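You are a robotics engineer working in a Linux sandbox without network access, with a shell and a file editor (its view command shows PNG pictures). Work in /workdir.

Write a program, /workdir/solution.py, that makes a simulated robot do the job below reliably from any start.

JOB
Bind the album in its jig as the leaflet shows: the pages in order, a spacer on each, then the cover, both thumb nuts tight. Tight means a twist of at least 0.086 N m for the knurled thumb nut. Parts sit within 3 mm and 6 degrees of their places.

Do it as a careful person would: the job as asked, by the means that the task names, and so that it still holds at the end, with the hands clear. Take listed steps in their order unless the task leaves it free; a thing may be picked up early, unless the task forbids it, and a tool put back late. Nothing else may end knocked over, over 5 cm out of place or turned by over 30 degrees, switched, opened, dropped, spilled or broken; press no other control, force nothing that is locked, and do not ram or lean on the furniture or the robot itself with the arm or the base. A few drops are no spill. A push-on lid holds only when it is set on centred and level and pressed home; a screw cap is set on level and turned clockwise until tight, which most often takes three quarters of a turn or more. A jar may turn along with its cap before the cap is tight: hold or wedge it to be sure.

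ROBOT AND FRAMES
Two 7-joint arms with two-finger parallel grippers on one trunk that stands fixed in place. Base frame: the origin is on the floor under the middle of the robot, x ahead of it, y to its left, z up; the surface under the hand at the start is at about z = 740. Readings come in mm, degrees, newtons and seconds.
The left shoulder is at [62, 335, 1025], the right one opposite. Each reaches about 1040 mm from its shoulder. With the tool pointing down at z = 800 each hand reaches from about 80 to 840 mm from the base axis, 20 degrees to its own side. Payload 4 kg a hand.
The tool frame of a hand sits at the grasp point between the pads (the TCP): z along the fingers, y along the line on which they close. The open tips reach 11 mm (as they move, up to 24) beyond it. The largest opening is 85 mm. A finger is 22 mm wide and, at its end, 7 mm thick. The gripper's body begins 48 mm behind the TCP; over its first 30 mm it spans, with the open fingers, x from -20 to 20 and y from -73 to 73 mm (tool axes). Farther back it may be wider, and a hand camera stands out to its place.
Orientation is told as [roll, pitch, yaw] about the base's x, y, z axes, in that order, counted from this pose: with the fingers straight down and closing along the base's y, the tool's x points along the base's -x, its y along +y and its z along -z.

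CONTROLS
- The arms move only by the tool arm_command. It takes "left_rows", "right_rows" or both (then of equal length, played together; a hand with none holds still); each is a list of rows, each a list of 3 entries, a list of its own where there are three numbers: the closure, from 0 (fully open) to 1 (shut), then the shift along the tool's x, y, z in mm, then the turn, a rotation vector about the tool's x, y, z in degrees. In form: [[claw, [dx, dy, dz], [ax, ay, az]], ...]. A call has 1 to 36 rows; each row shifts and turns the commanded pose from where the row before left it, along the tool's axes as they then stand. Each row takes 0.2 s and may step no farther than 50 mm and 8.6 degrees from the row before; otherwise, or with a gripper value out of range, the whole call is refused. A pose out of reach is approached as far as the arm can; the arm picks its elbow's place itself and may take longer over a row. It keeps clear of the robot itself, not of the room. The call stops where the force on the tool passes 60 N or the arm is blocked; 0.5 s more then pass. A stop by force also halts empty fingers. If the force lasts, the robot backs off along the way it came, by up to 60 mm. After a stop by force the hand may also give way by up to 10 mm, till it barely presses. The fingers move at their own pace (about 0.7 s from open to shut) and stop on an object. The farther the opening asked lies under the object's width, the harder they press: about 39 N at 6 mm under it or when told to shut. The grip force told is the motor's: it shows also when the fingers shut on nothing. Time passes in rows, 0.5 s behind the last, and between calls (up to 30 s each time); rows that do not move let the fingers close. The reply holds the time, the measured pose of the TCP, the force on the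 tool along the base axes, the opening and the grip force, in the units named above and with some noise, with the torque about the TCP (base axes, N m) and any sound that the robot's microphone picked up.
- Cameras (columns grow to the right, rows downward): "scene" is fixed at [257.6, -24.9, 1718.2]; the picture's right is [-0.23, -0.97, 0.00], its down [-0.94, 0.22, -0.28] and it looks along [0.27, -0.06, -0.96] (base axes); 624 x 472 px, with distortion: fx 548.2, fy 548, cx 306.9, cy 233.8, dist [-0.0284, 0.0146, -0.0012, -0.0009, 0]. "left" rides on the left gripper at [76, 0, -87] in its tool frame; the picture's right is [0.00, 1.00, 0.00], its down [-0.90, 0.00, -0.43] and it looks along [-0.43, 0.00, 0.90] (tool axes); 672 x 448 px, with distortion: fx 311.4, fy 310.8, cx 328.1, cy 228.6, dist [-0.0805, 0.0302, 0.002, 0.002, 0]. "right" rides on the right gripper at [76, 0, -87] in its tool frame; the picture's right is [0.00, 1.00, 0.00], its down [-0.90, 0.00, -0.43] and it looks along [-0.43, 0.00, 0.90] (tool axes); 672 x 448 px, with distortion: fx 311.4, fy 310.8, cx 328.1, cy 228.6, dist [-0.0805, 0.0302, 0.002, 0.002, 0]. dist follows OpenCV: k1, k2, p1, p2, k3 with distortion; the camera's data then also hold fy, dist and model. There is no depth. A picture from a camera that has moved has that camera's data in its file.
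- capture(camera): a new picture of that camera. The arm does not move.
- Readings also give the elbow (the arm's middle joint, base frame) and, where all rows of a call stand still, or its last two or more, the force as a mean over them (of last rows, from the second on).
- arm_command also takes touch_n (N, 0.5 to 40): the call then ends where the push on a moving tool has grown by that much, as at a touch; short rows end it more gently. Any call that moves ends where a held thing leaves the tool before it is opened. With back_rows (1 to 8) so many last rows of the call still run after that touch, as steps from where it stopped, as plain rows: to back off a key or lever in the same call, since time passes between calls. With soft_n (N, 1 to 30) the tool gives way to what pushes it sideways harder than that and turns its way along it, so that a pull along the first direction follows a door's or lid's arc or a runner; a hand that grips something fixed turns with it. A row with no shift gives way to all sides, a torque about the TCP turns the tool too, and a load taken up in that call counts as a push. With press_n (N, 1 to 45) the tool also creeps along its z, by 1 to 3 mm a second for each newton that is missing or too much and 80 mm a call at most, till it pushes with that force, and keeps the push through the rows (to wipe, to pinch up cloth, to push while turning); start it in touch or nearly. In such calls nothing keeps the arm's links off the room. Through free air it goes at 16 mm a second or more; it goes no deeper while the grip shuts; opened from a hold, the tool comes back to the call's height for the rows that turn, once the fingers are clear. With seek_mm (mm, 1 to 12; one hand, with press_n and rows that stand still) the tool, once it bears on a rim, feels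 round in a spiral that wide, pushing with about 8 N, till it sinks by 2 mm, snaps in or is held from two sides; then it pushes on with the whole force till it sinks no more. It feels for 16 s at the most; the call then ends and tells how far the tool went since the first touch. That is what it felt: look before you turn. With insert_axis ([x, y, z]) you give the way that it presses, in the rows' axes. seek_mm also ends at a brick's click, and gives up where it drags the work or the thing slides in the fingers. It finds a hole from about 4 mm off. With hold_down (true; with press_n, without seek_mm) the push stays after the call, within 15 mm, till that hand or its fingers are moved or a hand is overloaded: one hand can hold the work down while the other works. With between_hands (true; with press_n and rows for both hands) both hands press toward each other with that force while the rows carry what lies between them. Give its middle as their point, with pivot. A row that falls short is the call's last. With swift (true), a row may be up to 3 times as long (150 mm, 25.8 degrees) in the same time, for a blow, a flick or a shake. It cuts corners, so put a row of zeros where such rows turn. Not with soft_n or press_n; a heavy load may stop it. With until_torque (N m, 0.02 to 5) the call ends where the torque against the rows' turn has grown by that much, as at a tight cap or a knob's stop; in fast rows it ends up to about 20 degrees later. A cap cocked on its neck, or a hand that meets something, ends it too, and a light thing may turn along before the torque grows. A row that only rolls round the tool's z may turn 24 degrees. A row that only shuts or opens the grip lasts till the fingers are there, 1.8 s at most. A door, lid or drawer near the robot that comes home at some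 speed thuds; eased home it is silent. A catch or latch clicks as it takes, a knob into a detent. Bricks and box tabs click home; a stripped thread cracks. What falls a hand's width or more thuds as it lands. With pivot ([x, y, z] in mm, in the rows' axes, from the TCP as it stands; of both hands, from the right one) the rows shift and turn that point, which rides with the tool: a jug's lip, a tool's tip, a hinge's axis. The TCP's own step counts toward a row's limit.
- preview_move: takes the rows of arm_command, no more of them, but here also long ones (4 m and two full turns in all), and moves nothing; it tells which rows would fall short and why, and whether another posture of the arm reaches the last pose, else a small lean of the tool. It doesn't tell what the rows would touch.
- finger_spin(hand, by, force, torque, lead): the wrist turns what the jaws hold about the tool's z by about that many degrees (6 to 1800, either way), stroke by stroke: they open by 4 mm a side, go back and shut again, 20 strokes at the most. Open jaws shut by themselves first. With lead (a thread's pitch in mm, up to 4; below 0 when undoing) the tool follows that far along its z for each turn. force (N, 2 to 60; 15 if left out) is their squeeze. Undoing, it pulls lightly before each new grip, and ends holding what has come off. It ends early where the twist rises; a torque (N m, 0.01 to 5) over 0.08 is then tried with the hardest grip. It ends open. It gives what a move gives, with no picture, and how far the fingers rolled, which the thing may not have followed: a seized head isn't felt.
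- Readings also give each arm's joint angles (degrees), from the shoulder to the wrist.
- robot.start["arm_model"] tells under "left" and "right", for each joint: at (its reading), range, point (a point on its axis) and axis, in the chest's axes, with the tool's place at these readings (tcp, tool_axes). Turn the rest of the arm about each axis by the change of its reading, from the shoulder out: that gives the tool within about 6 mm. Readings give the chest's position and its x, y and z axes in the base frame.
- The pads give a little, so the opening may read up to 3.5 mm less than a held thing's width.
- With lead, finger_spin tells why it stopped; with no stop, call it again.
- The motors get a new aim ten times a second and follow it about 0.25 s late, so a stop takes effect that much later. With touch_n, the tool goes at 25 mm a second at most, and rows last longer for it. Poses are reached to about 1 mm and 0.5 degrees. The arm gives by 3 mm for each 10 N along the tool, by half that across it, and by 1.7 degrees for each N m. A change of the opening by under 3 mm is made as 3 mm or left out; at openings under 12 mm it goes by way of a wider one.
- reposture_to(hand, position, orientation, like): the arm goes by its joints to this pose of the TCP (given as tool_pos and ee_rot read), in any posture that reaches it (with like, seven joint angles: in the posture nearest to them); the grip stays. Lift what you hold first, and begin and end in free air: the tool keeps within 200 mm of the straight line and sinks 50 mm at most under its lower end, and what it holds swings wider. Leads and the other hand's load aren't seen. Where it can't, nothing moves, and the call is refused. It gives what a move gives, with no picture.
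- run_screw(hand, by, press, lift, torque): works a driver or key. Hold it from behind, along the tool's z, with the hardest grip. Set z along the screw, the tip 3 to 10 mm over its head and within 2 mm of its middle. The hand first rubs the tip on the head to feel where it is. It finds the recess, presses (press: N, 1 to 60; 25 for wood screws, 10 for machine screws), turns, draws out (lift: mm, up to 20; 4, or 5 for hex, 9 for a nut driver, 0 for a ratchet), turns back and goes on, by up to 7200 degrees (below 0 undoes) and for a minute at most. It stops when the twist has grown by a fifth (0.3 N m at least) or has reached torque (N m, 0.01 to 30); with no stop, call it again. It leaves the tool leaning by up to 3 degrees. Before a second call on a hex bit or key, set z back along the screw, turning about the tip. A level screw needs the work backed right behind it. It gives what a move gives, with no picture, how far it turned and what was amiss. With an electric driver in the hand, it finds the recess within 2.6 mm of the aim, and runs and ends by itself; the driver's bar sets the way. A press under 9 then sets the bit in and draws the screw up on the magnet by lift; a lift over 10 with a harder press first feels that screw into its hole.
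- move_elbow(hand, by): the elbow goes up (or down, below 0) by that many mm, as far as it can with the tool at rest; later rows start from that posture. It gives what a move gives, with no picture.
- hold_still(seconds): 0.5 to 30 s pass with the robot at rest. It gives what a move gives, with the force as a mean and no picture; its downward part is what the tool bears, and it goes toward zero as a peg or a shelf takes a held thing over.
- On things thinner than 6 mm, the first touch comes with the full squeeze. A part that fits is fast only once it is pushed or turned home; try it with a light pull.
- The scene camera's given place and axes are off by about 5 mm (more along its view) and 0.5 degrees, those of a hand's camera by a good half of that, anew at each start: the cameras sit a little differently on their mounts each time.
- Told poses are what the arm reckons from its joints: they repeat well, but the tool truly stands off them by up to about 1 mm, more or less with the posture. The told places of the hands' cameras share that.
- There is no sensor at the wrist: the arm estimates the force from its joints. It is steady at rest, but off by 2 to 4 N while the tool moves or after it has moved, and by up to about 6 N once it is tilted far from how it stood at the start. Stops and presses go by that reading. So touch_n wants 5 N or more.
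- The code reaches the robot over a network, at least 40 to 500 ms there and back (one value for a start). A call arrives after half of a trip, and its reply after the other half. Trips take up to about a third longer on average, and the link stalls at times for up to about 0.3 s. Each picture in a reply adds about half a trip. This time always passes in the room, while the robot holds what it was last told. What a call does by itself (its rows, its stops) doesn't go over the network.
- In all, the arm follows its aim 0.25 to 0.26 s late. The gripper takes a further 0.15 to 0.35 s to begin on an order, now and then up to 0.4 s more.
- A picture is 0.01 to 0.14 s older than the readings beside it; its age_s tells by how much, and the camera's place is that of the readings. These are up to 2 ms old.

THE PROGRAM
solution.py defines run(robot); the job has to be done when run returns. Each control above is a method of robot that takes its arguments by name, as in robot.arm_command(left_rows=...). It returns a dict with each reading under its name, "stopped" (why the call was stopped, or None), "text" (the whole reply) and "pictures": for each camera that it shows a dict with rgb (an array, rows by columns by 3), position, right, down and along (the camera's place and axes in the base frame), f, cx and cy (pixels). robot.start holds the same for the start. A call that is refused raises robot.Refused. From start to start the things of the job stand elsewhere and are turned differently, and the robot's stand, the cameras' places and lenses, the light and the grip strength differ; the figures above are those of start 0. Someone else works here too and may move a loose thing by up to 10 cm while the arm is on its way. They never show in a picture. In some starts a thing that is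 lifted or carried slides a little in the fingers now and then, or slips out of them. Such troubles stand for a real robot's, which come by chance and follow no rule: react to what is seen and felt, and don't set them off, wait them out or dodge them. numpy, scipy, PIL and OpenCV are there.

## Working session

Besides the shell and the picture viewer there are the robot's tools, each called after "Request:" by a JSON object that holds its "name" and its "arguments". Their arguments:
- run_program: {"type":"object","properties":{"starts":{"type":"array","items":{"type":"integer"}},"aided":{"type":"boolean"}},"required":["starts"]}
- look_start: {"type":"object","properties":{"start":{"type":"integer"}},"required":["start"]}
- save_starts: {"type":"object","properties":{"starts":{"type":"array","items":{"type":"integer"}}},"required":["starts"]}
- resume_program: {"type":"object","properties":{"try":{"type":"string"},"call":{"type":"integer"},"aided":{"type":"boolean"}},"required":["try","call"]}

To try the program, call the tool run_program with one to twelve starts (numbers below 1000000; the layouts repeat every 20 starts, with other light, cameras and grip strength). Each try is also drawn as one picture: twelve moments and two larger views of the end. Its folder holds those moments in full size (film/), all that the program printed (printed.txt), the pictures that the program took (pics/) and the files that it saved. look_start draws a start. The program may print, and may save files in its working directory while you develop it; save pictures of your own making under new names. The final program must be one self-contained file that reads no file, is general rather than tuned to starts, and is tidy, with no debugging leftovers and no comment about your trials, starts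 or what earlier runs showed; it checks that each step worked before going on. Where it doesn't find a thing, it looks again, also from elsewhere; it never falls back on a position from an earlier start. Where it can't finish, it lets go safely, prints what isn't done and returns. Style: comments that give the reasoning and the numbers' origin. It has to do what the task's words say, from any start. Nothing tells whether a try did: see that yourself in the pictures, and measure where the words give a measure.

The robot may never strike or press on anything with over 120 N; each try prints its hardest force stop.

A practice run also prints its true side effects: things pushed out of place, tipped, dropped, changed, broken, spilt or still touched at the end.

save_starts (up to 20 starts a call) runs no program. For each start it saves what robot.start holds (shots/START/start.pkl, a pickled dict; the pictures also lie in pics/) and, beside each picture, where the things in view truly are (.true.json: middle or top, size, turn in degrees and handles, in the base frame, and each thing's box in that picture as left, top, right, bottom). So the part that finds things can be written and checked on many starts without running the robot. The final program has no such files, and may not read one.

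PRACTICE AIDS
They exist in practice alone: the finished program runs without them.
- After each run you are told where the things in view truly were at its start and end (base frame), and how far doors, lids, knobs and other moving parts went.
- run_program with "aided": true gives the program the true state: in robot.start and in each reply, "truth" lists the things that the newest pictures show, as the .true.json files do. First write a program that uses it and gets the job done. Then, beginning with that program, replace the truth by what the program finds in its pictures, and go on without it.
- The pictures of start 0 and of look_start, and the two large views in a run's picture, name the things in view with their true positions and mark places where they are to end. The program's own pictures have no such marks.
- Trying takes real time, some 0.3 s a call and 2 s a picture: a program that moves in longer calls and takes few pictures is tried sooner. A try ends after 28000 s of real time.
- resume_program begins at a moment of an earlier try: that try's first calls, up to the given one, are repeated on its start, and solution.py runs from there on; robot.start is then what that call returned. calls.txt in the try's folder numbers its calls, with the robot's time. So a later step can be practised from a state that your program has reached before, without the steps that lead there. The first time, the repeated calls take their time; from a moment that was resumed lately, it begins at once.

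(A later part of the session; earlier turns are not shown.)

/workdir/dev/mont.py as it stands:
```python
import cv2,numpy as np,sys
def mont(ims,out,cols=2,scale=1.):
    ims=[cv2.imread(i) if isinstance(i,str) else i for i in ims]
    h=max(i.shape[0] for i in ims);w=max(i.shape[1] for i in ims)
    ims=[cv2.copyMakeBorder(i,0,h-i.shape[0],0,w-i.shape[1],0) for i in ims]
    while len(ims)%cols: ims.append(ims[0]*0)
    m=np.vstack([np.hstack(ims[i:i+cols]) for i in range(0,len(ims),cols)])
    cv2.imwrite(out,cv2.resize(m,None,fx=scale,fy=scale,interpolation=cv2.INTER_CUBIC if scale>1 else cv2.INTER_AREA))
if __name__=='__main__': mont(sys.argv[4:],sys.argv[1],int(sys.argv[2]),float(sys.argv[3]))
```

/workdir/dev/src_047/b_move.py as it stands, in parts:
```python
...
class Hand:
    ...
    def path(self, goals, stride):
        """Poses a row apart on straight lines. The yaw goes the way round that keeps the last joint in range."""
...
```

```bash
cd /workdir && sed -n 381,710p src/c_job.py
```

```text
        for aim in AIMS:
            hang = max(-tip_height(tool_for(0, aim), width), 0)   # of the fingertips below the part
            hand.move(tool_for(self.post_top + hang + 4, aim), stride=35)
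            self.see_in_hand(hand, part)
            hand.move(tool_for(self.post_top + 3, aim), within=EXACT)
            # The fingertips stop short of the stack and its photo; the part slides down the rest.
            floor = self.stack_top + (PHOTO_HEIGHT if part is SPACER else 0)
            hand.feel(tool_for(floor + 1 + hang, aim))
            if (hand.pose @ hand.load)[2, 3] - part.thickness < self.post_top - 3:
                hand.open(width + 8)
                self.last_seen = at_height(self.jig, self.stack_top + part.thickness)
                self.rise(hand)
                return
            hand.move(raised(hand.pose, 8), stride=10)
        raise Setback(f"the {part.name} does not go over the posts")

    def is_in_line(self, pose):
        """Are both holes of a part at this pose where the posts belong?"""
        return all(apart(pose @ shift(u), self.post(u)) < 3 for u in (-POST_U, POST_U))

    def is_on_album(self, pose):
        u0, u1, v0, v1 = PINK.box
        u, v, _ = self.in_jig(pose)
        return u0 < u < u1 and v0 < v < v1

    def is_home(self, part, pose):
        """Is the part seen round the posts and felt to lie on the stack?"""
        if not self.is_in_line(pose):
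            return False
        seat = self.stack_top + part.thickness
        # A picture tells the height to some 3 mm only. A firmer second touch frees a part that has jammed.
        for force in (TOUCH, 2 * TOUCH):
            height = self.feel_height(place(self.jig), max(seat, pose[2, 3]), seat, force)
            if height < self.felt_top + part.thickness / 2:
                self.last_seen = None
                raise Setback(f"the stack has not grown, so what was seen is not the {part.name}")
            if height < seat + 1.5:
                self.felt_top = height
                return True
        return False

    def stack(self, part):
        """One go at getting the part onto the posts; true once it is found lying there."""
        pose, view, hand = self.locate(part)
        if self.is_home(part, pose):
            self.stacked.append(part)
            return True
        if tilt(pose) < 3:
            pose = level(place(pose), heading(pose))
        _, lean = self.choose_hand(part, pose, only=hand)
        costs = self.grip_costs(part, pose, view, lean)
        choice = min(costs, key=lambda c: costs[c] + 0.6 * self.failed_grips.count(c))
        # A drag comes before a blocked grip. Each grip that has failed speaks for it, and each drag against it.
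        dragging = 0.7 + 0.25 * (2 * self.failed_grips.count(None) - len(self.failed_grips))
        in_row = abs(self.in_jig(pose)[0]) < 100 and not self.is_on_album(pose)
        if part is SPACER and in_row and dragging < costs[choice]:
            self.drag_clear(hand, pose, lean)
            return False
        self.pick_part(hand, part, pose, lean, choice)
        if abs(choice[0]) < END_U:
            self.thread_on_posts(hand, part)
            self.failed_grips.pop()
        else:
            self.lay_down(hand, self.jig @ inverse(hand.load))   # where it can be taken by its middle
        return False

    # ---- nuts

    def inspect_nut(self, guess):
        """Two pictures: one from straight above for the nut's outline, one from beside that for its height."""
        hand = self.right
        eye = place(at_height(guess, self.post_top + 150))
        goals = [hand.camera_at(eye, pointing(yaw, lean)) for yaw, lean in ((0, 11), (90, 11), (150, 11), (0, 30))]
        self.bring(hand, next((goal for goal in goals if hand.reaches(goal)), goals[-1]))
        above, aside = hand.look(), self.look_aside(hand)
        sightings = [pose for _, pose in self.sight(above, NUT, place(guess), 125)]
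        # The guess itself comes first: a glint may hide a nut from the rough search.
        for rough in [guess, *sorted(sightings, key=lambda pose: apart(pose, guess))]:
            pose = fit_nut(above, aside, place(rough))
            if pose is not None and all(apart(pose, self.post(u)) > 10 for u in self.fastened):
                return pose, above, hand
        return None

    def pick_nut(self, pose, view):
        """Grip a nut across its knurl where the fingers have most room, and lift it; gives the lean used."""
        hand = self.right
        # The options stand in the order of preference. A nut that has fallen over is gripped so that it can be tipped.
        leans, shifts, below = (0, 15, -15, 28), (0,), NUT_HEIGHT / 2
        if on_its_side(pose):
            yaw = TIPPING_YAW + half_turn(2 * (heading(pose @ turn(y=-90)) - TIPPING_YAW)) / 2
            yaws, shifts, below = (yaw, yaw - 180), (0, -6, 6), NUT_RADIUS
        elif tilt(pose) > 90:
            yaws, leans = (TIPPING_YAW, 0, -90, 180), (-15,)
        else:
            yaws = (0, 30, -30, 60, -60, 90)
        floor = ("mat", "plate") if self.floor_under(place(pose)) == self.mat_z else ("wood", "cream")

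        def goal(yaw, lean, along):
            tool = shift(*place(pose)) @ pointing(yaw, lean) @ shift(along + lean / 7, 0, -fingertip(NUT_WIDTH))
            return raised(tool, pose[2, 3] - below + 1.5 - tip_height(tool, NUT_WIDTH))

        costs = {}
        for option in product(yaws, leans, shifts):
            tool, (yaw, lean, along) = goal(*option), option
            if self.can_take(hand, tool, raised(tool, 60)):
                costs[option] = (self.clutter(view, tool, NUT_WIDTH, floor) + self.failed_grips.count(option)
                                 + 0.02 * yaws.index(yaw) + 0.3 * leans.index(lean) + 0.005 * abs(along))
        if not costs:
            raise Setback("a nut lies out of reach")
        choice = min(costs, key=costs.get)
        self.failed_grips.append(choice)
        self.close_in(hand, goal(*choice), pose, NUT_WIDTH, pose[2, 3] + below)
        self.failed_grips.pop()
        hand.load[1, 3] = 0   # the fingers have centred it
        self.rise(hand)
        return choice[1]

    def gauge_nut(self):
        """Note where the held nut is: a touch on the cover gives its height, a picture then the rest."""
        hand = self.right
        standing = level(carry(self.jig, (0, 0, 0))) @ pointing(STROKE_YAW) @ shift(*-place(hand.load))
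        standing = raised(standing, self.stack_top + NUT_HEIGHT / 2 - self.jig[2, 3])
        hand.move(at_height(standing, hand.pose[2, 3]), stride=35)
        hand.move(raised(standing, 8), stride=15)
        if not hand.feel(raised(standing, -OVERTRAVEL)):
            raise Setback("the held nut does not meet the cover")
        view = hand.look()
        blob = view.brass_blob(place(at_height(view.tool @ hand.load, self.stack_top + NUT_HEIGHT / 2)))
        if blob is None:
            raise Setback("the nut is not seen in the hand")
        hand.load = inverse(view.tool) @ level(blob.middle)
        hand.load[1, 3] = 0

    def set_nut_on_post(self, u):
        """Lower the held nut till it has sunk over the post's tip."""
        hand = self.right
        for aim in AIMS:
            self.gauge_nut()
            on_tip = self.post(u) @ shift(*aim, NUT_HEIGHT / 2) @ pointing(STROKE_YAW) @ shift(*-place(hand.load))
            above = raised(on_tip, 4)
            hand.move(at_height(hand.pose, above[2, 3]), stride=15)
            hand.move(above, stride=15, within=EXACT)
            touched = hand.feel(raised(on_tip, -NUT_ENTRY - OVERTRAVEL))
            if touched and hand.pose[2, 3] < on_tip[2, 3] - NUT_ENTRY / 2:
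                return
            hand.move(above, stride=10)
        raise Setback("the nut does not go onto the post")

    def round_nut(self, u, foot):
        """Bring the open fingers round the nut on this post, with the wrist wound back for a stroke."""
        hand = self.right
        goal = at_height(self.post(u), foot + TIPS_OVER_FOOT + fingertip(NUT_WIDTH)) @ pointing(STROKE_YAW)
        if apart(hand.pose, goal) > 4 or hand.pose[2, 3] > goal[2, 3] + 4:
            self.rise(hand)
            self.bring(hand, at_height(goal, self.post_top + NUT_HEIGHT + 35), NUT_WIDTH + 10)
        else:
            # A row that only rolls may be long, so the way back is rolled first.
            hand.play([(0, 0, 0, 0, 0, -20)] * int((STROKE_YAW - tool_yaw(hand.pose)) % 360 // 20))
        hand.move(goal, stride=12, within=1.0)

    def run_down(self, u, foot):
        """Long strokes of the wrist bring a nut whose foot is at this height to within a turn of the cover."""
        hand = self.right
        advance = STROKE / 360 * THREAD_PITCH
        rows = int(STROKE / 20)
        while foot - advance > self.stack_top + 0.4:
            if not hand.holding:
                self.round_nut(u, foot)
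                hand.grip(at_height(self.post(u), foot + NUT_HEIGHT / 2), NUT_WIDTH)
            if hand.play(STILL + [(0, 0, 0, 0, 0, STROKE / rows)] * rows, press_n=HOLD_DOWN):
                raise Setback("a stroke on the nut was stopped")
            foot -= advance
            hand.open(NUT_WIDTH + 10)
        hand.open(NUT_WIDTH + 10)

    def tighten(self, u):
        """The robot's own strokes feel the twist best. They cannot push, but a lead well over the pitch does."""
        hand = self.right
        for _ in range(8):
            self.round_nut(u, self.stack_top)
            stopped = hand.note(self.robot.finger_spin(hand=hand.name, by=180, force=SQUEEZE, torque=TIGHT, lead=3))
            hand.open(NUT_WIDTH + 10)
            if stopped and "torque" in stopped:
                self.rise(hand)
                return True
        raise Setback("the nut does not come tight")

    def nut_foot(self, u):
        """The height of the foot of the nut on this post, felt on its top."""
        top = self.feel_height(place(self.post(u)), self.post_top + NUT_HEIGHT, self.stack_top + NUT_HEIGHT)
        return top - NUT_HEIGHT

    def fasten(self, u):
        """One go at getting a nut tight on this post; true once it is."""
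        pose, view, _ = self.locate(NUT)
        if tilt(pose) < 45 and apart(pose, self.post(u)) < 3:
            foot = self.nut_foot(u) - 0.5   # rather too low: the long strokes must not seat it
        else:
            lean = self.pick_nut(pose, view)
            if tilt(pose) > 45:
                # Let go at this lean, it falls a quarter turn on: from its cap to its side, from there to an end.
                self.lay_down(self.right, pointing(TIPPING_YAW, 55))
                return False
            if lean:
                self.lay_down(self.right, pointing(0, lean))   # where it can be taken upright
                return False
            self.set_nut_on_post(u)
            foot = self.post_top - NUT_ENTRY
        self.last_seen = at_height(self.post(u), foot + NUT_HEIGHT / 2)
        self.run_down(u, foot)
        self.tighten(u)
        # A cocked nut resists too, but it stands high.
        if self.nut_foot(u) > self.stack_top + 1.5:
            raise Setback("the nut is not down on the cover")
        self.fastened.append(u)
        return True

    def seat_album(self):
        """True if the album is seen in the jig. If it has turned out along with a nut, it is lifted back by one."""
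        home = self.last_seen = at_height(self.jig, self.stack_top)
        pose, _, _ = self.locate(ALBUM)
        if self.is_in_line(pose):
            return True
        hand, pose = self.right, level(place(at_height(pose, self.stack_top)), heading(pose))
        goal = pose @ shift(self.fastened[0], 0, TIPS_OVER_FOOT + fingertip(NUT_WIDTH)) @ DOWN
        self.bring(hand, raised(goal, 40))
        self.close_in(hand, goal, pose, NUT_WIDTH, self.stack_top + NUT_HEIGHT)
        seated = home @ inverse(hand.load)
        hand.move(raised(hand.pose, 10), raised(seated, 10), stride=10, within=EXACT)
        hand.feel(raised(seated, -OVERTRAVEL))
        hand.open(NUT_WIDTH + 10)
        return False

    # ---- the whole

    def free_spot(self, hand, attitude):
        """The barest place on the mat in front of the row that this hand reaches so, and the right one upright."""
        patch = np.array([(u, v, 0) for u in range(-60, 61, 6) for v in range(-45, 46, 6)])

        def worth(spot):
            points = carry(spot, patch)[None]
            bare = [view.sample(view.likeness["mat"], view.project(points)) > 0.1 for view in self.overviews]
            over = shift(*place(raised(spot, 30)))
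            in_reach = hand.reaches(over @ attitude) + self.right.reaches(over @ DOWN)
            return np.max(bare, 0).mean() + in_reach - apart(spot, hand.pose) / 20000   # distance only breaks ties

        spots = [self.jig @ shift(MAT_U[0] + 70, v, -BACK_OVER_MAT) for v in range(-240, 241, 40)]
        return place(max(spots, key=worth))

    def lay_down(self, hand, attitude):
        """Set the load on a free spot, with the tool in this attitude, and let go."""
        self.rise(hand)
        attitude = shift(*-place(attitude)) @ attitude
        down = shift(*self.free_spot(hand, attitude) - place(attitude @ hand.load)) @ attitude
        down = raised(down, self.mat_z - tip_height(down, hand.load_width))
        hand.move(at_height(down, hand.pose[2, 3]), stride=35)
        hand.move(raised(down, 15), stride=15)
        hand.feel(raised(down, -1))
        self.last_seen = hand.pose @ hand.load
        hand.open(hand.load_width + 10)
        self.rise(hand)

    def withdraw(self):
        """Make ready for a new try: hands up, arms in a good posture, and what is held laid down."""
        for hand in (self.left, self.right):
            if hand.load is not None:
                load = hand.pose @ hand.load
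                # What is already threaded on the posts is left there.
                on_posts = (load[2, 3] < self.post_top + 3
                            and min(apart(load, self.post(u)) for u in (-POST_U, 0, POST_U)) < 2)
                if on_posts or not hand.holding:
                    self.last_seen = at_height(load, self.mat_z + RAIL_OVER_MAT)
                    hand.open(hand.load_width + 10)
            if hand.astray or hand.twisted:
                hand.take_posture()
            if hand.load is not None:
                self.lay_down(hand, hand.pose)
            if self.jig is not None:
                self.rise(hand)

    def insist(self, step, *subject):
        """Repeat a step, each time from a fresh look, till it is seen to be done."""
        self.last_seen, self.failed_grips = None, []
        for _ in range(TRIES):
            try:
                self.withdraw()
                if step(*subject):
                    return
            except (Setback, self.robot.Refused) as setback:
                print(f"Trying again: {setback}.")
        raise Setback("a step failed too often")

    def bind(self):
        """The leaflet's steps in their order."""
        self.insist(self.find_jig)
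        self.insist(self.calibrate_left)
        for part in LEAFLET_ORDER:
            self.insist(self.stack, part)
        # Both nuts are tightened a second time, as each may have eased the other.
        for step, u in product((self.fasten, self.tighten), (POST_U, -POST_U)):
            self.insist(step, u)
            self.insist(self.seat_album)

    def leave(self):
        """Let go of everything and lift both hands clear, whatever has gone before."""
        with suppress(Setback, self.robot.Refused):
            self.withdraw()
        for hand in (self.left, self.right):
            with suppress(Setback, self.robot.Refused):
                hand.open(hand.reading("width") + 10)
                hand.move(raised(hand.pose, 60), hand.park)


def run(robot):
    job = Job(robot)
    try:
        job.bind()
        print("The album is bound.")
    except Setback as reason:
        undone = [part.name for part in LEAFLET_ORDER[len(job.stacked):]] + ["thumb nut"] * (2 - len(job.fastened))
        print(f"Stopped, as {reason}. Not done: {', '.join(undone) or 'the last check of the nuts'}.")
    finally:
        job.leave()
```

Request:
{"name": "run_program", "arguments": {"starts": [312,313,314,315,316,317,318,319,320,321,322,323]}}

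```text
start 312: the program ran to its end; ended at 941 s after 403 calls; force stops 0; side effects: none; picture: runs/048_start312/film.png
truly, at the start (base frame, mm): pink album page middle [670.0, -352.0, 760.0], turned -88.0 degrees; spacer strip middle [670.0, 67.0, 759.0], turned -90.0 degrees; green album page middle [670.0, 141.0, 760.0], turned -92.0 degrees; spacer strip middle [670.0, 220.0, 759.0], turned -90.0 degrees; yellow album page middle [670.0, -6.0, 760.0], turned -89.0 degrees; spacer strip middle [670.0, -428.0, 759.0], turned -90.0 degrees; front cover middle [670.0, -255.0, 759.0], turned -91.0 degrees; knurled thumb nut middle [563.0, -66.0, 754.0], turned -5.0 degrees; knurled thumb nut middle [539.0, -373.0, 754.0], turned -161.0 degrees; back cover middle [670.0, -130.0, 771.0], turned -90.0 degrees; album project board middle [630.0, -130.0, 750.0], turned -90.0 degrees
truly, at the end (base frame, mm): pink album page middle [671.0, -133.0, 762.0], turned -90.0 degrees; spacer strip middle [671.0, -110.0, 763.0], turned -90.0 degrees; green album page middle [671.0, -133.0, 767.0], turned -89.0 degrees; spacer strip middle [672.0, -111.0, 773.0], turned -90.0 degrees; yellow album page middle [672.0, -133.0, 772.0], turned -89.0 degrees; front cover middle [672.0, -130.0, 776.0], turned -90.0 degrees; knurled thumb nut middle [707.0, -110.0, 784.0], turned 102.0 degrees; knurled thumb nut middle [635.0, -110.0, 784.0], turned -57.0 degrees
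Trying again: the fingers do not hold it.
Trying again: the fingers do not hold it.
The album is bound.

start 313: the program ran to its end; ended at 905 s after 395 calls; force stops 0; side effects: none; picture: runs/048_start313/film.png
truly, at the start (base frame, mm): pink album page middle [620.0, -352.0, 760.0], turned -88.0 degrees; spacer strip middle [620.0, 67.0, 759.0], turned -90.0 degrees; green album page middle [620.0, 141.0, 760.0], turned -92.0 degrees; spacer strip middle [620.0, 220.0, 759.0], turned -90.0 degrees; yellow album page middle [620.0, -6.0, 760.0], turned -89.0 degrees; spacer strip middle [620.0, -428.0, 759.0], turned -90.0 degrees; front cover middle [620.0, -255.0, 759.0], turned -91.0 degrees; knurled thumb nut middle [534.0, -277.0, 754.0], turned 87.0 degrees; knurled thumb nut middle [605.0, -496.0, 754.0], turned 4.0 degrees; back cover middle [620.0, -130.0, 771.0], turned -90.0 degrees; album project board middle [580.0, -130.0, 750.0], turned -90.0 degrees; album leaflet middle [901.0, -32.0, 873.0], turned -101.0 degrees
truly, at the end (base frame, mm): pink album page middle [621.0, -133.0, 762.0], turned -90.0 degrees; green album page middle [622.0, -133.0, 767.0], turned -89.0 degrees; spacer strip middle [621.0, -111.0, 773.0], turned -89.0 degrees; yellow album page middle [622.0, -134.0, 772.0], turned -89.0 degrees; front cover middle [621.0, -130.0, 776.0], turned -89.0 degrees; knurled thumb nut middle [585.0, -111.0, 784.0], turned -169.0 degrees; knurled thumb nut middle [657.0, -110.0, 784.0], turned 116.0 degrees
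The album is bound.

start 314: the program ran to its end; ended at 817 s after 364 calls; force stops 0; side effects: none; picture: runs/048_start314/film.png
truly, at the start (base frame, mm): pink album page middle [570.0, -302.0, 760.0], turned -88.0 degrees; spacer strip middle [570.0, 117.0, 759.0], turned -90.0 degrees; green album page middle [570.0, 191.0, 760.0], turned -92.0 degrees; spacer strip middle [570.0, 270.0, 759.0], turned -90.0 degrees; yellow album page middle [570.0, 44.0, 760.0], turned -89.0 degrees; spacer strip middle [570.0, -378.0, 759.0], turned -90.0 degrees; front cover middle [570.0, -205.0, 759.0], turned -91.0 degrees; knurled thumb nut middle [632.0, -415.0, 754.0], turned -65.0 degrees; knurled thumb nut middle [457.0, -63.0, 754.0], turned -157.0 degrees; back cover middle [570.0, -80.0, 771.0], turned -90.0 degrees; album project board middle [530.0, -80.0, 750.0], turned -90.0 degrees; album leaflet middle [845.0, -172.0, 873.0], turned -89.0 degrees
truly, at the end (base frame, mm): pink album page middle [571.0, -83.0, 762.0], turned -90.0 degrees; green album page middle [571.0, -84.0, 767.0], turned -90.0 degrees; spacer strip middle [571.0, -61.0, 773.0], turned -90.0 degrees; yellow album page middle [571.0, -84.0, 772.0], turned -90.0 degrees; front cover middle [571.0, -80.0, 776.0], turned -90.0 degrees; knurled thumb nut middle [607.0, -61.0, 784.0], turned 34.0 degrees; knurled thumb nut middle [535.0, -61.0, 784.0], turned -54.0 degrees
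The album is bound.

start 315: the program ran to its end; ended at 851 s after 366 calls; force stops 0; side effects: none; picture: runs/048_start315/film.png
truly, at the start (base frame, mm): pink album page middle [520.0, -402.0, 760.0], turned -88.0 degrees; spacer strip middle [520.0, 17.0, 759.0], turned -90.0 degrees; green album page middle [520.0, 91.0, 760.0], turned -92.0 degrees; spacer strip middle [520.0, 170.0, 759.0], turned -90.0 degrees; yellow album page middle [520.0, -56.0, 760.0], turned -89.0 degrees; spacer strip middle [520.0, -478.0, 759.0], turned -90.0 degrees; front cover middle [520.0, -305.0, 759.0], turned -91.0 degrees; knurled thumb nut middle [389.0, -21.0, 754.0], turned 78.0 degrees; knurled thumb nut middle [417.0, -479.0, 754.0], turned -145.0 degrees; album project board middle [480.0, -180.0, 750.0], turned -90.0 degrees; back cover middle [520.0, -180.0, 771.0], turned -90.0 degrees
truly, at the end (base frame, mm): pink album page middle [521.0, -184.0, 762.0], turned -89.0 degrees; spacer strip middle [520.0, -161.0, 763.0], turned -89.0 degrees; green album page middle [521.0, -184.0, 767.0], turned -89.0 degrees; spacer strip middle [520.0, -161.0, 773.0], turned -90.0 degrees; yellow album page middle [521.0, -184.0, 772.0], turned -89.0 degrees; spacer strip middle [520.0, -161.0, 768.0], turned -89.0 degrees; front cover middle [521.0, -180.0, 776.0], turned -90.0 degrees; knurled thumb nut middle [485.0, -161.0, 784.0], turned -176.0 degrees; knurled thumb nut middle [557.0, -161.0, 784.0], turned -37.0 degrees
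The album is bound.

start 316: the program ran to its end; ended at 917 s after 396 calls; force stops 0; side effects: none; picture: runs/048_start316/film.png
truly, at the start (base frame, mm): pink album page middle [670.0, -302.0, 760.0], turned -88.0 degrees; spacer strip middle [670.0, 117.0, 759.0], turned -90.0 degrees; green album page middle [670.0, 191.0, 760.0], turned -92.0 degrees; spacer strip middle [670.0, 270.0, 759.0], turned -90.0 degrees; yellow album page middle [670.0, 44.0, 760.0], turned -89.0 degrees; spacer strip middle [670.0, -378.0, 759.0], turned -90.0 degrees; front cover middle [670.0, -205.0, 759.0], turned -91.0 degrees; knurled thumb nut middle [553.0, -116.0, 754.0], turned 44.0 degrees; knurled thumb nut middle [495.0, -150.0, 754.0], turned -22.0 degrees; album project board middle [630.0, -80.0, 750.0], turned -90.0 degrees; back cover middle [670.0, -80.0, 771.0], turned -90.0 degrees
truly, at the end (base frame, mm): pink album page middle [672.0, -84.0, 762.0], turned -89.0 degrees; green album page middle [671.0, -84.0, 767.0], turned -89.0 degrees; spacer strip middle [671.0, -61.0, 773.0], turned -89.0 degrees; yellow album page middle [672.0, -84.0, 772.0], turned -88.0 degrees; front cover middle [672.0, -80.0, 776.0], turned -89.0 degrees; knurled thumb nut middle [635.0, -61.0, 784.0], turned 151.0 degrees; knurled thumb nut middle [707.0, -60.0, 784.0], turned 85.0 degrees
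The album is bound.

start 317: the program ran to its end; ended at 1066 s after 396 calls; force stops 0; side effects: none; picture: runs/048_start317/film.png
truly, at the start (base frame, mm): pink album page middle [670.0, -302.0, 760.0], turned -88.0 degrees; spacer strip middle [670.0, 117.0, 759.0], turned -90.0 degrees; green album page middle [670.0, 191.0, 760.0], turned -92.0 degrees; spacer strip middle [670.0, 270.0, 759.0], turned -90.0 degrees; yellow album page middle [670.0, 44.0, 760.0], turned -89.0 degrees; spacer strip middle [670.0, -378.0, 759.0], turned -90.0 degrees; front cover middle [670.0, -205.0, 759.0], turned -91.0 degrees; knurled thumb nut middle [513.0, 72.0, 754.0], turned -140.0 degrees; knurled thumb nut middle [497.0, -147.0, 754.0], turned 164.0 degrees; album project board middle [630.0, -80.0, 750.0], turned -90.0 degrees; back cover middle [670.0, -80.0, 771.0], turned -90.0 degrees
truly, at the end (base frame, mm): pink album page middle [670.0, -84.0, 762.0], turned -90.0 degrees; green album page middle [670.0, -84.0, 767.0], turned -89.0 degrees; spacer strip middle [671.0, -61.0, 773.0], turned -89.0 degrees; yellow album page middle [670.0, -84.0, 772.0], turned -89.0 degrees; front cover middle [671.0, -80.0, 776.0], turned -89.0 degrees; knurled thumb nut middle [634.0, -61.0, 784.0], turned -34.0 degrees; knurled thumb nut middle [706.0, -60.0, 784.0], turned -88.0 degrees
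The album is bound.

start 318: the program ran to its end; ended at 852 s after 380 calls; force stops 0; side effects: none; picture: runs/048_start318/film.png
truly, at the start (base frame, mm): pink album page middle [570.0, -302.0, 760.0], turned -88.0 degrees; spacer strip middle [570.0, 117.0, 759.0], turned -90.0 degrees; green album page middle [570.0, 191.0, 760.0], turned -92.0 degrees; spacer strip middle [570.0, 270.0, 759.0], turned -90.0 degrees; yellow album page middle [570.0, 44.0, 760.0], turned -89.0 degrees; spacer strip middle [570.0, -378.0, 759.0], turned -90.0 degrees; front cover middle [570.0, -205.0, 759.0], turned -91.0 degrees; knurled thumb nut middle [381.0, -229.0, 754.0], turned -5.0 degrees; knurled thumb nut middle [484.0, 11.0, 754.0], turned -10.0 degrees; back cover middle [570.0, -80.0, 771.0], turned -90.0 degrees; album project board middle [530.0, -80.0, 750.0], turned -90.0 degrees
truly, at the end (base frame, mm): pink album page middle [570.0, -83.0, 762.0], turned -89.0 degrees; green album page middle [570.0, -84.0, 767.0], turned -88.0 degrees; spacer strip middle [569.0, -61.0, 773.0], turned -88.0 degrees; yellow album page middle [571.0, -84.0, 772.0], turned -88.0 degrees; front cover middle [571.0, -80.0, 776.0], turned -89.0 degrees; knurled thumb nut middle [606.0, -60.0, 784.0], turned 81.0 degrees
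Trying again: the fingers do not hold it.
The album is bound.

start 319: the program ran to its end; ended at 888 s after 364 calls; force stops 0; side effects: none; picture: runs/048_start319/film.png
truly, at the start (base frame, mm): pink album page middle [570.0, -302.0, 760.0], turned -88.0 degrees; spacer strip middle [570.0, 117.0, 759.0], turned -90.0 degrees; green album page middle [570.0, 191.0, 760.0], turned -92.0 degrees; spacer strip middle [570.0, 270.0, 759.0], turned -90.0 degrees; yellow album page middle [570.0, 44.0, 760.0], turned -89.0 degrees; spacer strip middle [570.0, -378.0, 759.0], turned -90.0 degrees; front cover middle [570.0, -205.0, 759.0], turned -91.0 degrees; knurled thumb nut middle [650.0, -420.0, 754.0], turned -145.0 degrees; knurled thumb nut middle [582.0, -435.0, 754.0], turned -108.0 degrees; back cover middle [570.0, -80.0, 771.0], turned -90.0 degrees; album project board middle [530.0, -80.0, 750.0], turned -90.0 degrees; album leaflet middle [852.0, -166.0, 873.0], turned -94.0 degrees
truly, at the end (base frame, mm): pink album page middle [570.0, -83.0, 762.0], turned -91.0 degrees; green album page middle [570.0, -84.0, 767.0], turned -90.0 degrees; spacer strip middle [569.0, -61.0, 773.0], turned -90.0 degrees; yellow album page middle [571.0, -84.0, 772.0], turned -89.0 degrees; front cover middle [571.0, -80.0, 776.0], turned -89.0 degrees; knurled thumb nut middle [606.0, -61.0, 784.0], turned -62.0 degrees; knurled thumb nut middle [534.0, -61.0, 784.0], turned -6.0 degrees
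The album is bound.

start 320: the program ran to its end; ended at 934 s after 369 calls; force stops 0; side effects: none; picture: runs/048_start320/film.png
truly, at the start (base frame, mm): pink album page middle [520.0, -302.0, 760.0], turned -88.0 degrees; spacer strip middle [520.0, 117.0, 759.0], turned -90.0 degrees; green album page middle [520.0, 191.0, 760.0], turned -92.0 degrees; spacer strip middle [520.0, 270.0, 759.0], turned -90.0 degrees; yellow album page middle [520.0, 44.0, 760.0], turned -89.0 degrees; spacer strip middle [520.0, -378.0, 759.0], turned -90.0 degrees; front cover middle [520.0, -205.0, 759.0], turned -91.0 degrees; knurled thumb nut middle [380.0, 63.0, 754.0], turned 29.0 degrees; knurled thumb nut middle [434.0, -274.0, 754.0], turned 7.0 degrees; back cover middle [520.0, -80.0, 771.0], turned -90.0 degrees; album project board middle [480.0, -80.0, 750.0], turned -90.0 degrees; album leaflet middle [822.0, -41.0, 873.0], turned -82.0 degrees
truly, at the end (base frame, mm): pink album page middle [521.0, -83.0, 762.0], turned -90.0 degrees; spacer strip middle [521.0, -60.0, 763.0], turned -90.0 degrees; green album page middle [520.0, -84.0, 767.0], turned -90.0 degrees; yellow album page middle [522.0, -84.0, 772.0], turned -89.0 degrees; front cover middle [521.0, -80.0, 776.0], turned -90.0 degrees; knurled thumb nut middle [485.0, -61.0, 784.0], turned 133.0 degrees; knurled thumb nut middle [557.0, -60.0, 784.0], turned 119.0 degrees
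The album is bound.

start 321: the program ran to its end; ended at 862 s after 367 calls; force stops 0; side effects: none; picture: runs/048_start321/film.png
truly, at the start (base frame, mm): pink album page middle [470.0, -302.0, 760.0], turned -88.0 degrees; spacer strip middle [470.0, 117.0, 759.0], turned -90.0 degrees; green album page middle [470.0, 191.0, 760.0], turned -92.0 degrees; spacer strip middle [470.0, 270.0, 759.0], turned -90.0 degrees; yellow album page middle [470.0, 44.0, 760.0], turned -89.0 degrees; spacer strip middle [470.0, -378.0, 759.0], turned -90.0 degrees; front cover middle [470.0, -205.0, 759.0], turned -91.0 degrees; knurled thumb nut middle [351.0, -121.0, 754.0], turned 127.0 degrees; knurled thumb nut middle [384.0, -345.0, 754.0], turned -26.0 degrees; back cover middle [470.0, -80.0, 771.0], turned -90.0 degrees; album leaflet middle [732.0, -90.0, 873.0], turned -94.0 degrees; album project board middle [430.0, -80.0, 750.0], turned -90.0 degrees
truly, at the end (base frame, mm): pink album page middle [471.0, -84.0, 762.0], turned -90.0 degrees; spacer strip middle [471.0, -60.0, 763.0], turned -90.0 degrees; green album page middle [471.0, -84.0, 767.0], turned -89.0 degrees; yellow album page middle [471.0, -84.0, 772.0], turned -88.0 degrees; front cover middle [471.0, -80.0, 776.0], turned -88.0 degrees; knurled thumb nut middle [506.0, -60.0, 784.0], turned -122.0 degrees; knurled thumb nut middle [434.0, -61.0, 784.0], turned 80.0 degrees
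The album is bound.

start 322: the program ran to its end; ended at 922 s after 398 calls; force stops 0; side effects: none; picture: runs/048_start322/film.png
truly, at the start (base frame, mm): pink album page middle [620.0, -352.0, 760.0], turned -88.0 degrees; spacer strip middle [620.0, 67.0, 759.0], turned -90.0 degrees; green album page middle [620.0, 141.0, 760.0], turned -92.0 degrees; spacer strip middle [620.0, 220.0, 759.0], turned -90.0 degrees; yellow album page middle [620.0, -6.0, 760.0], turned -89.0 degrees; spacer strip middle [620.0, -428.0, 759.0], turned -90.0 degrees; front cover middle [620.0, -255.0, 759.0], turned -91.0 degrees; knurled thumb nut middle [461.0, -55.0, 754.0], turned -173.0 degrees; knurled thumb nut middle [688.0, -479.0, 754.0], turned 34.0 degrees; back cover middle [620.0, -130.0, 771.0], turned -90.0 degrees; album project board middle [580.0, -130.0, 750.0], turned -90.0 degrees
truly, at the end (base frame, mm): pink album page middle [621.0, -133.0, 762.0], turned -90.0 degrees; green album page middle [621.0, -133.0, 767.0], turned -90.0 degrees; spacer strip middle [621.0, -111.0, 773.0], turned -89.0 degrees; yellow album page middle [622.0, -134.0, 772.0], turned -89.0 degrees; front cover middle [621.0, -130.0, 776.0], turned -90.0 degrees; knurled thumb nut middle [585.0, -111.0, 784.0], turned 3.0 degrees; knurled thumb nut middle [657.0, -111.0, 784.0], turned 142.0 degrees
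Trying again: the fingers do not hold it.
The album is bound.

start 323: the program ran to its end; ended at 786 s after 363 calls; force stops 0; side effects: none; picture: runs/048_start323/film.png
truly, at the start (base frame, mm): pink album page middle [520.0, -352.0, 760.0], turned -88.0 degrees; spacer strip middle [520.0, 67.0, 759.0], turned -90.0 degrees; green album page middle [520.0, 141.0, 760.0], turned -92.0 degrees; spacer strip middle [520.0, 220.0, 759.0], turned -90.0 degrees; yellow album page middle [520.0, -6.0, 760.0], turned -89.0 degrees; spacer strip middle [520.0, -428.0, 759.0], turned -90.0 degrees; front cover middle [520.0, -255.0, 759.0], turned -91.0 degrees; knurled thumb nut middle [435.0, -356.0, 754.0], turned -171.0 degrees; knurled thumb nut middle [400.0, -427.0, 754.0], turned 98.0 degrees; album project board middle [480.0, -130.0, 750.0], turned -90.0 degrees; back cover middle [520.0, -130.0, 771.0], turned -90.0 degrees
truly, at the end (base frame, mm): pink album page middle [520.0, -134.0, 762.0], turned -90.0 degrees; spacer strip middle [520.0, -111.0, 763.0], turned -90.0 degrees; green album page middle [520.0, -134.0, 767.0], turned -89.0 degrees; yellow album page middle [521.0, -134.0, 772.0], turned -89.0 degrees; front cover middle [521.0, -130.0, 776.0], turned -88.0 degrees; knurled thumb nut middle [484.0, -111.0, 784.0], turned -58.0 degrees; knurled thumb nut middle [556.0, -110.0, 784.0], turned -149.0 degrees
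The album is bound.
```

```bash
cd /workdir && cp solution.py dev/sol_final2.py && cat dev/ends.py && python3 dev/ends.py 048 && ls runs/048_start318 runs/048_start318/film
```

```text
import sys,glob; sys.path.insert(0,'dev')
from mont import *
ims=[]
for d in sorted(glob.glob('runs/%s_*'%sys.argv[1])):
    f=sorted(glob.glob(d+'/pics/*right*.png'))[-1]; im=cv2.imread(f)[20:330,170:490].copy()
    cv2.putText(im,d.split('start')[1],(5,25),0,.8,(0,0,255),2); ims.append(im)
mont(ims,'pics/ends_%s.png'%sys.argv[1],4)
runs/048_start318:
calls.txt
film
film.png
pics
printed.txt
solution.py

runs/048_start318/film:
00_0s.png
01_40s.png
02_82s.png
03_108s.png
04_154s.png
05_192s.png
06_271s.png
07_336s.png
08_477s.png
09_597s.png
10_778s.png
11_852s.png
```

View /workdir/runs/048_start318/film.png

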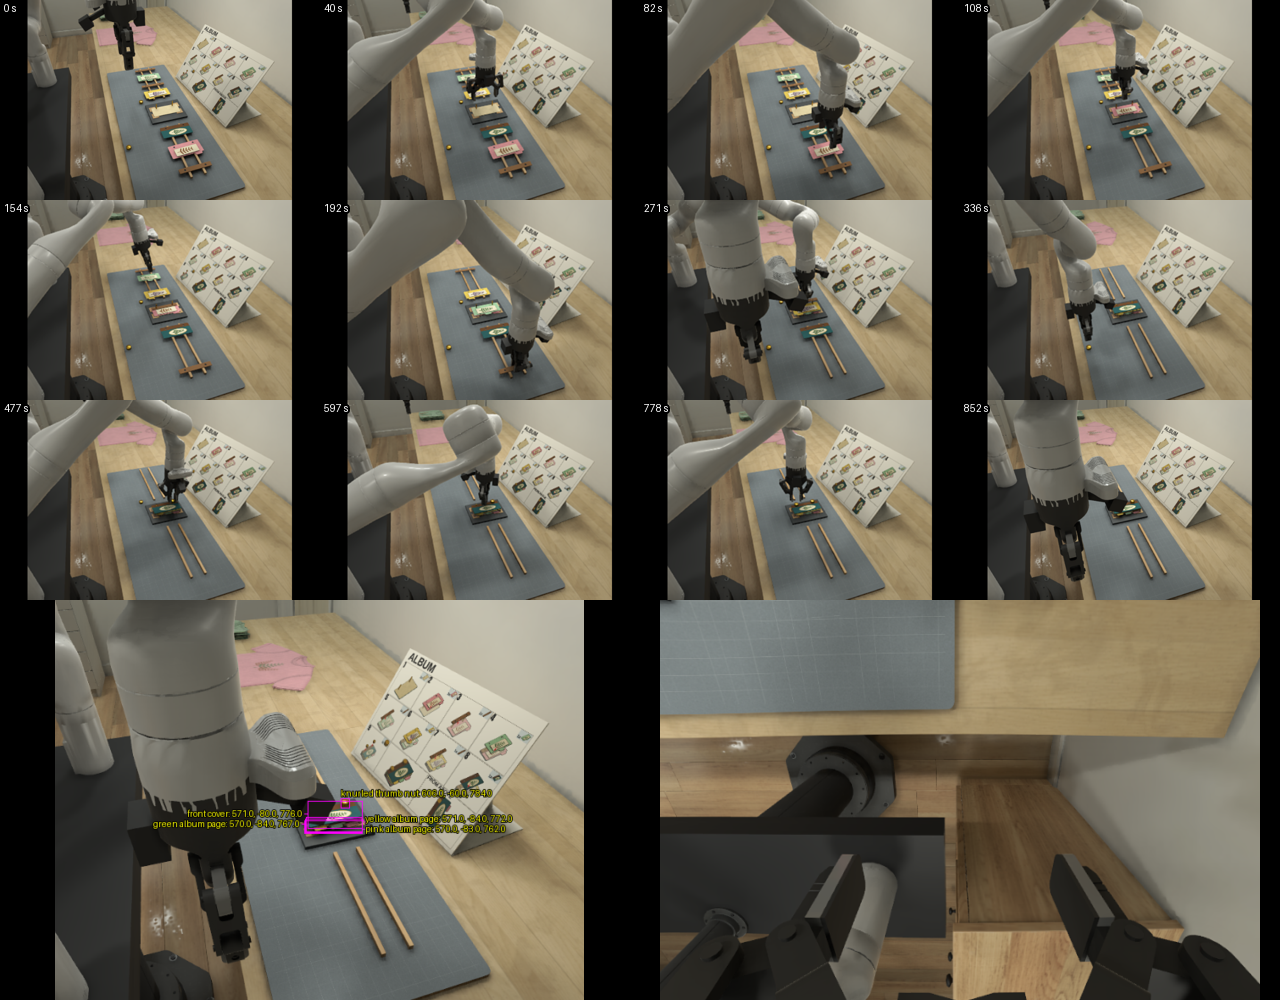

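View /workdir/pics/ends_048.png

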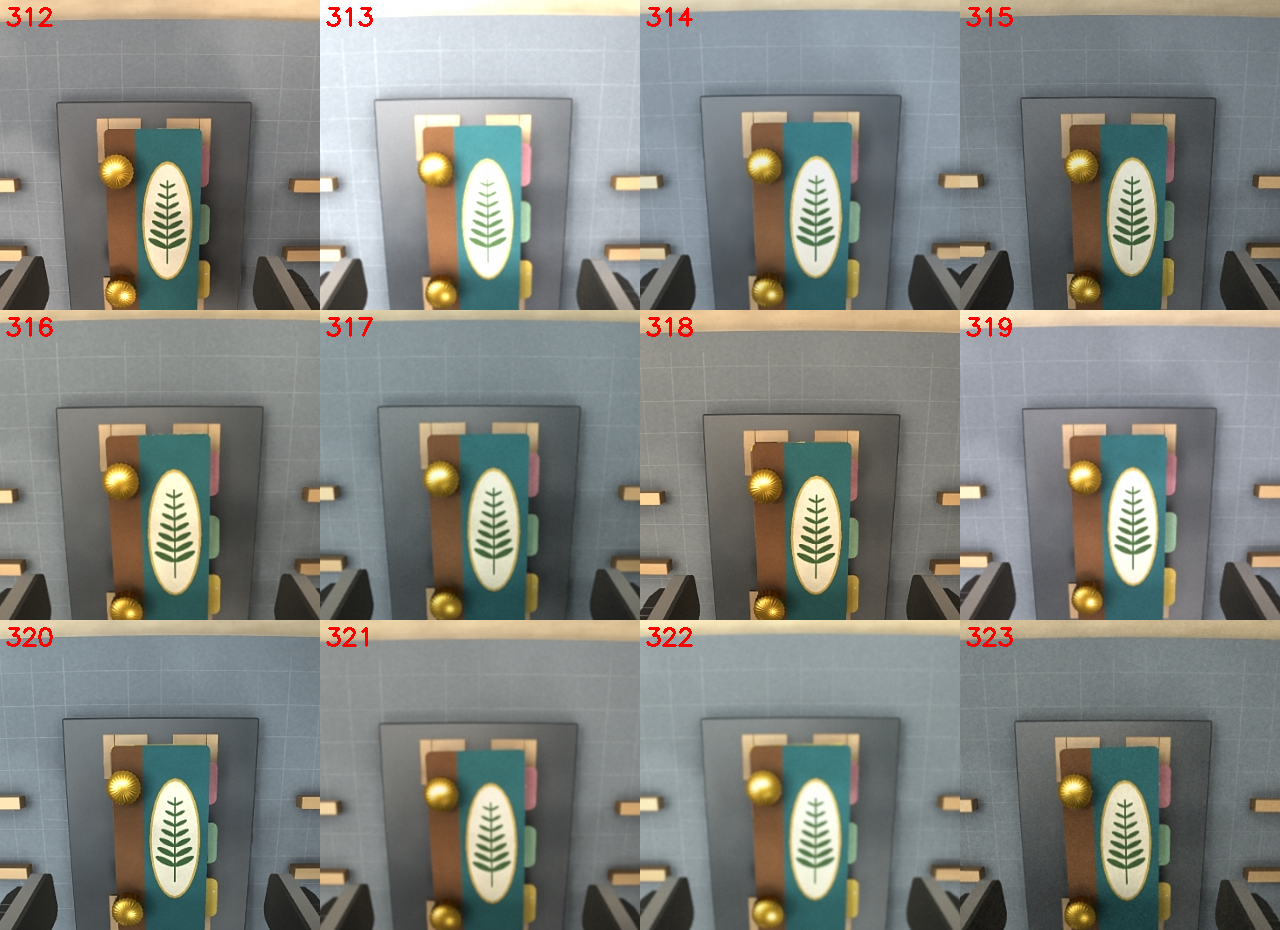

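```bash
cd /workdir && head -c 1500 runs/048_start312/calls.txt; echo; echo ...; for d in runs/048_*; do echo -n "$d spins: "; grep -c finger_spin $d/calls.txt | tr '\n' ' '; echo -n " torque stops: "; grep finger_spin $d/calls.txt | grep -ci "torque was\|reached\|stopped" ; done; grep finger_spin runs/048_start318/calls.txt | cut -c1-330
```

```text
1 2.4 s arm_command
2 11.9 s reposture_to
3 13.8 s arm_command
4 22.6 s reposture_to
5 24.8 s arm_command
6 27.2 s arm_command
7 27.4 s capture
8 30.8 s arm_command
9 31.1 s capture
10 34.9 s arm_command
11 35.1 s capture
12 41.1 s arm_command
13 41.3 s capture
14 45.1 s arm_command
15 46.9 s arm_command
16 49.6 s arm_command
17 51.5 s arm_command
18 55.5 s arm_command
19 57.0 s arm_command
20 61.5 s arm_command
21 61.8 s capture
22 63.7 s arm_command
23 63.9 s capture
24 68.8 s arm_command
25 70.2 s arm_command
26 72.5 s arm_command
27 72.8 s capture
28 79.6 s arm_command
29 79.8 s capture
30 86.9 s arm_command
31 87.2 s capture
32 89.2 s arm_command
33 91.1 s arm_command
34 92.9 s arm_command
35 95.2 s arm_command
36 97.1 s arm_command
37 97.3 s capture
38 100.3 s arm_command
39 100.6 s capture
40 102.3 s arm_command
41 104.2 s arm_command
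42 105.6 s arm_command
43 107.0 s arm_command
44 107.2 s capture
45 108.9 s arm_command
46 110.3 s arm_command
47 111.7 s arm_command
48 113.0 s arm_command
49 114.8 s arm_command
50 116.2 s arm_command
51 117.6 s arm_command
52 117.8 s capture
53 119.6 s arm_command
54 120.9 s arm_command
55 122.8 s arm_command
56 124.2 s arm_command
57 125.5 s arm_command
58 125.8 s capture
59 127.5 s arm_command
60 128.8 s arm_command
61 132.0 s arm_command
62 133.6 s arm_command
63 135.6 s arm_command
64 136.9 s arm_command
65 138.3 s arm_command
66 138.6 s capture
67 140.5 s arm_command
68 142.2 s arm_command
69 144.8 s arm_command
70 146.6 s arm_com
...
runs/048_start312 spins: 8  torque stops: 0
runs/048_start313 spins: 8  torque stops: 0
runs/048_start314 spins: 8  torque stops: 0
runs/048_start315 spins: 8  torque stops: 0
runs/048_start316 spins: 8  torque stops: 0
runs/048_start317 spins: 8  torque stops: 0
runs/048_start318 spins: 6  torque stops: 0
runs/048_start319 spins: 7  torque stops: 0
runs/048_start320 spins: 8  torque stops: 0
runs/048_start321 spins: 8  torque stops: 0
runs/048_start322 spins: 8  torque stops: 0
runs/048_start323 spins: 6  torque stops: 0
272 536.0 s finger_spin
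277 560.2 s finger_spin
348 751.7 s finger_spin
353 775.8 s finger_spin
365 809.2 s finger_spin
372 836.1 s finger_spin
```

```bash
cd /workdir && for s in 312 318 322; do echo == $s; cat runs/048_start$s/printed.txt; grep -n -i "left the\|leaves\|slip\|thud\|sound" runs/048_start$s/calls.txt | cut -c1-260; done
```

```text
== 312
Trying again: the fingers do not hold it.
Trying again: the fingers do not hold it.
The album is bound.
== 318
Trying again: the fingers do not hold it.
The album is bound.
== 322
Trying again: the fingers do not hold it.
The album is bound.
```

```bash
cd /workdir && cat dev/lk.py; for s in 312 318 322 314; do echo == $s; ls runs/048_start$s/pics | grep png | wc -l; grep -E "capture|finger_spin|reposture" runs/048_start$s/calls.txt | awk '{printf "%s:%s%s ", $1, int($2), ($4=="capture"?"":($4=="finger_spin"?"S":"R"))}'; echo; done; ls runs/048_start312/pics | grep png | tr '\n' ' '
```

```text
"""montage of logged looks: run dir, out, indices"""
import pickle,sys,cv2,numpy as np
sys.path.insert(0,'dev'); from mont import mont
ims=[]
for spec in sys.argv[2:]:
    run,idx=spec.split(':'); L=pickle.load(open(f'runs/{run}/log.pkl','rb'))
    for i in idx.split(','):
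        im=np.ascontiguousarray(L[int(i)]['pic']['rgb'][:,112:560,::-1]); cv2.putText(im,f'{run[4:]}:{i}',(4,18),0,.6,(0,0,255),2); ims.append(im)
mont(ims,sys.argv[1],min(4,len(ims)),1.0 if len(ims)<=3 else 0.85)
== 312
54
2:11R 4:22R 7:27 9:31 11:35 13:41 21:61 23:63 27:72 29:79 31:87 37:97 39:100 44:107 52:117 58:125 66:138 73:150 79:160 81:163 90:177 96:188 102:198 104:201 113:214 119:225 125:234 127:238 137:253 143:262 149:272 151:275 158:285 166:302 172:312 174:316 184:335 190:345 196:356 198:358 205:368 212:380 214:382 223:402 276:569S 280:584S 284:603S 293:619 295:622 297:624 305:638 307:640 316:660 366:821S 370:836S 374:857S 383:873 386:894S 391:903 395:923S 399:931 
== 318
53
2:12R 4:22R 7:26 9:30 11:33 13:39 22:60 24:61 27:68 29:75 32:82 38:92 40:95 48:106 55:116 61:125 63:128 72:141 78:151 84:160 86:163 93:173 100:185 106:194 108:197 117:210 124:221 130:230 132:232 140:243 148:258 154:267 156:270 165:287 172:299 178:308 180:311 186:318 192:329 194:331 203:349 205:351 207:353 209:355 218:375 272:536S 277:560S 286:574 288:577 290:578 299:597 348:751S 353:775S 362:789 365:809S 369:816 372:836S 376:843 
== 322
53
2:12R 4:24R 7:28 9:32 11:35 13:42 20:60 22:62 26:70 28:77 30:84 36:94 38:97 47:110 53:119 59:130 61:133 68:143 75:156 81:166 83:169 92:183 98:194 104:203 106:207 115:220 122:232 128:242 130:244 139:258 147:275 153:285 156:290 164:306 171:317 177:328 179:330 189:344 196:356 198:358 208:378 261:542S 266:559S 270:578S 278:592 280:596 282:598 291:614 293:616 295:618 297:620 306:638 361:803S 366:820S 370:841S 379:857 382:877S 386:885 389:904S 393:912 
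== 314
49
2:12R 4:21R 7:26 9:29 11:32 13:38 21:56 23:58 26:65 28:71 30:78 36:87 38:89 45:99 52:109 58:118 60:120 66:128 73:139 79:148 81:151 89:162 95:172 101:180 103:183 110:193 117:203 123:212 125:214 135:227 143:242 149:250 151:254 159:268 165:278 171:287 173:290 179:297 185:307 187:309 196:327 249:483S 253:498S 257:517S 266:532 268:535 270:536 279:554 328:704S 332:720S 337:740S 345:754 348:773S 352:781 356:801S 360:808 
000_left.png 000_right.png 000_scene.png 009_right.png 012_right.png 014_right.png 017_right.png 028_left.png 030_left.png 035_right.png 038_right.png 041_right.png 048_right.png 051_right.png 057_right.png 067_right.png 074_right.png 083_right.png 092_right.png 099_right.png 101_right.png 112_right.png 119_right.png 126_right.png 128_right.png 138_right.png 145_right.png 152_right.png 154_right.png 165_right.png 172_right.png 178_right.png 181_right.png 188_right.png 197_left.png 204_left.png 206_left.png 217_right.png 224_right.png 231_right.png 233_right.png 240_right.png 248_right.png 250_right.png 260_right.png 337_right.png 340_right.png 342_right.png 350_right.png 352_right.png 362_right.png 434_right.png 442_right.png 451_right.png 
```

```bash
cd /workdir && cat > dev/pk.py <<'E'
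"""montage of a run's own pictures by their order: out RUN:i,j"""
import sys,glob,cv2
sys.path.insert(0,'dev'); from mont import mont
ims=[]
for spec in sys.argv[2:]:
    run,idx=spec.split(':'); L=sorted(glob.glob(f'runs/{run}/pics/*.png'))[3:]
    for i in idx.split(','):
        im=cv2.imread(L[int(i)])[:,112:560].copy(); cv2.putText(im,f'{run[9:]}:{i}',(4,22),0,.8,(0,0,255),2); ims.append(im)
mont(ims,sys.argv[1],6,0.55)
E
python3 dev/pk.py pics/r48.png 048_start312:43,44,45,46,47,48 048_start318:39,40,41,42,43,44 048_start322:41,42,43,44,45,46
```

```text
(no output)
```

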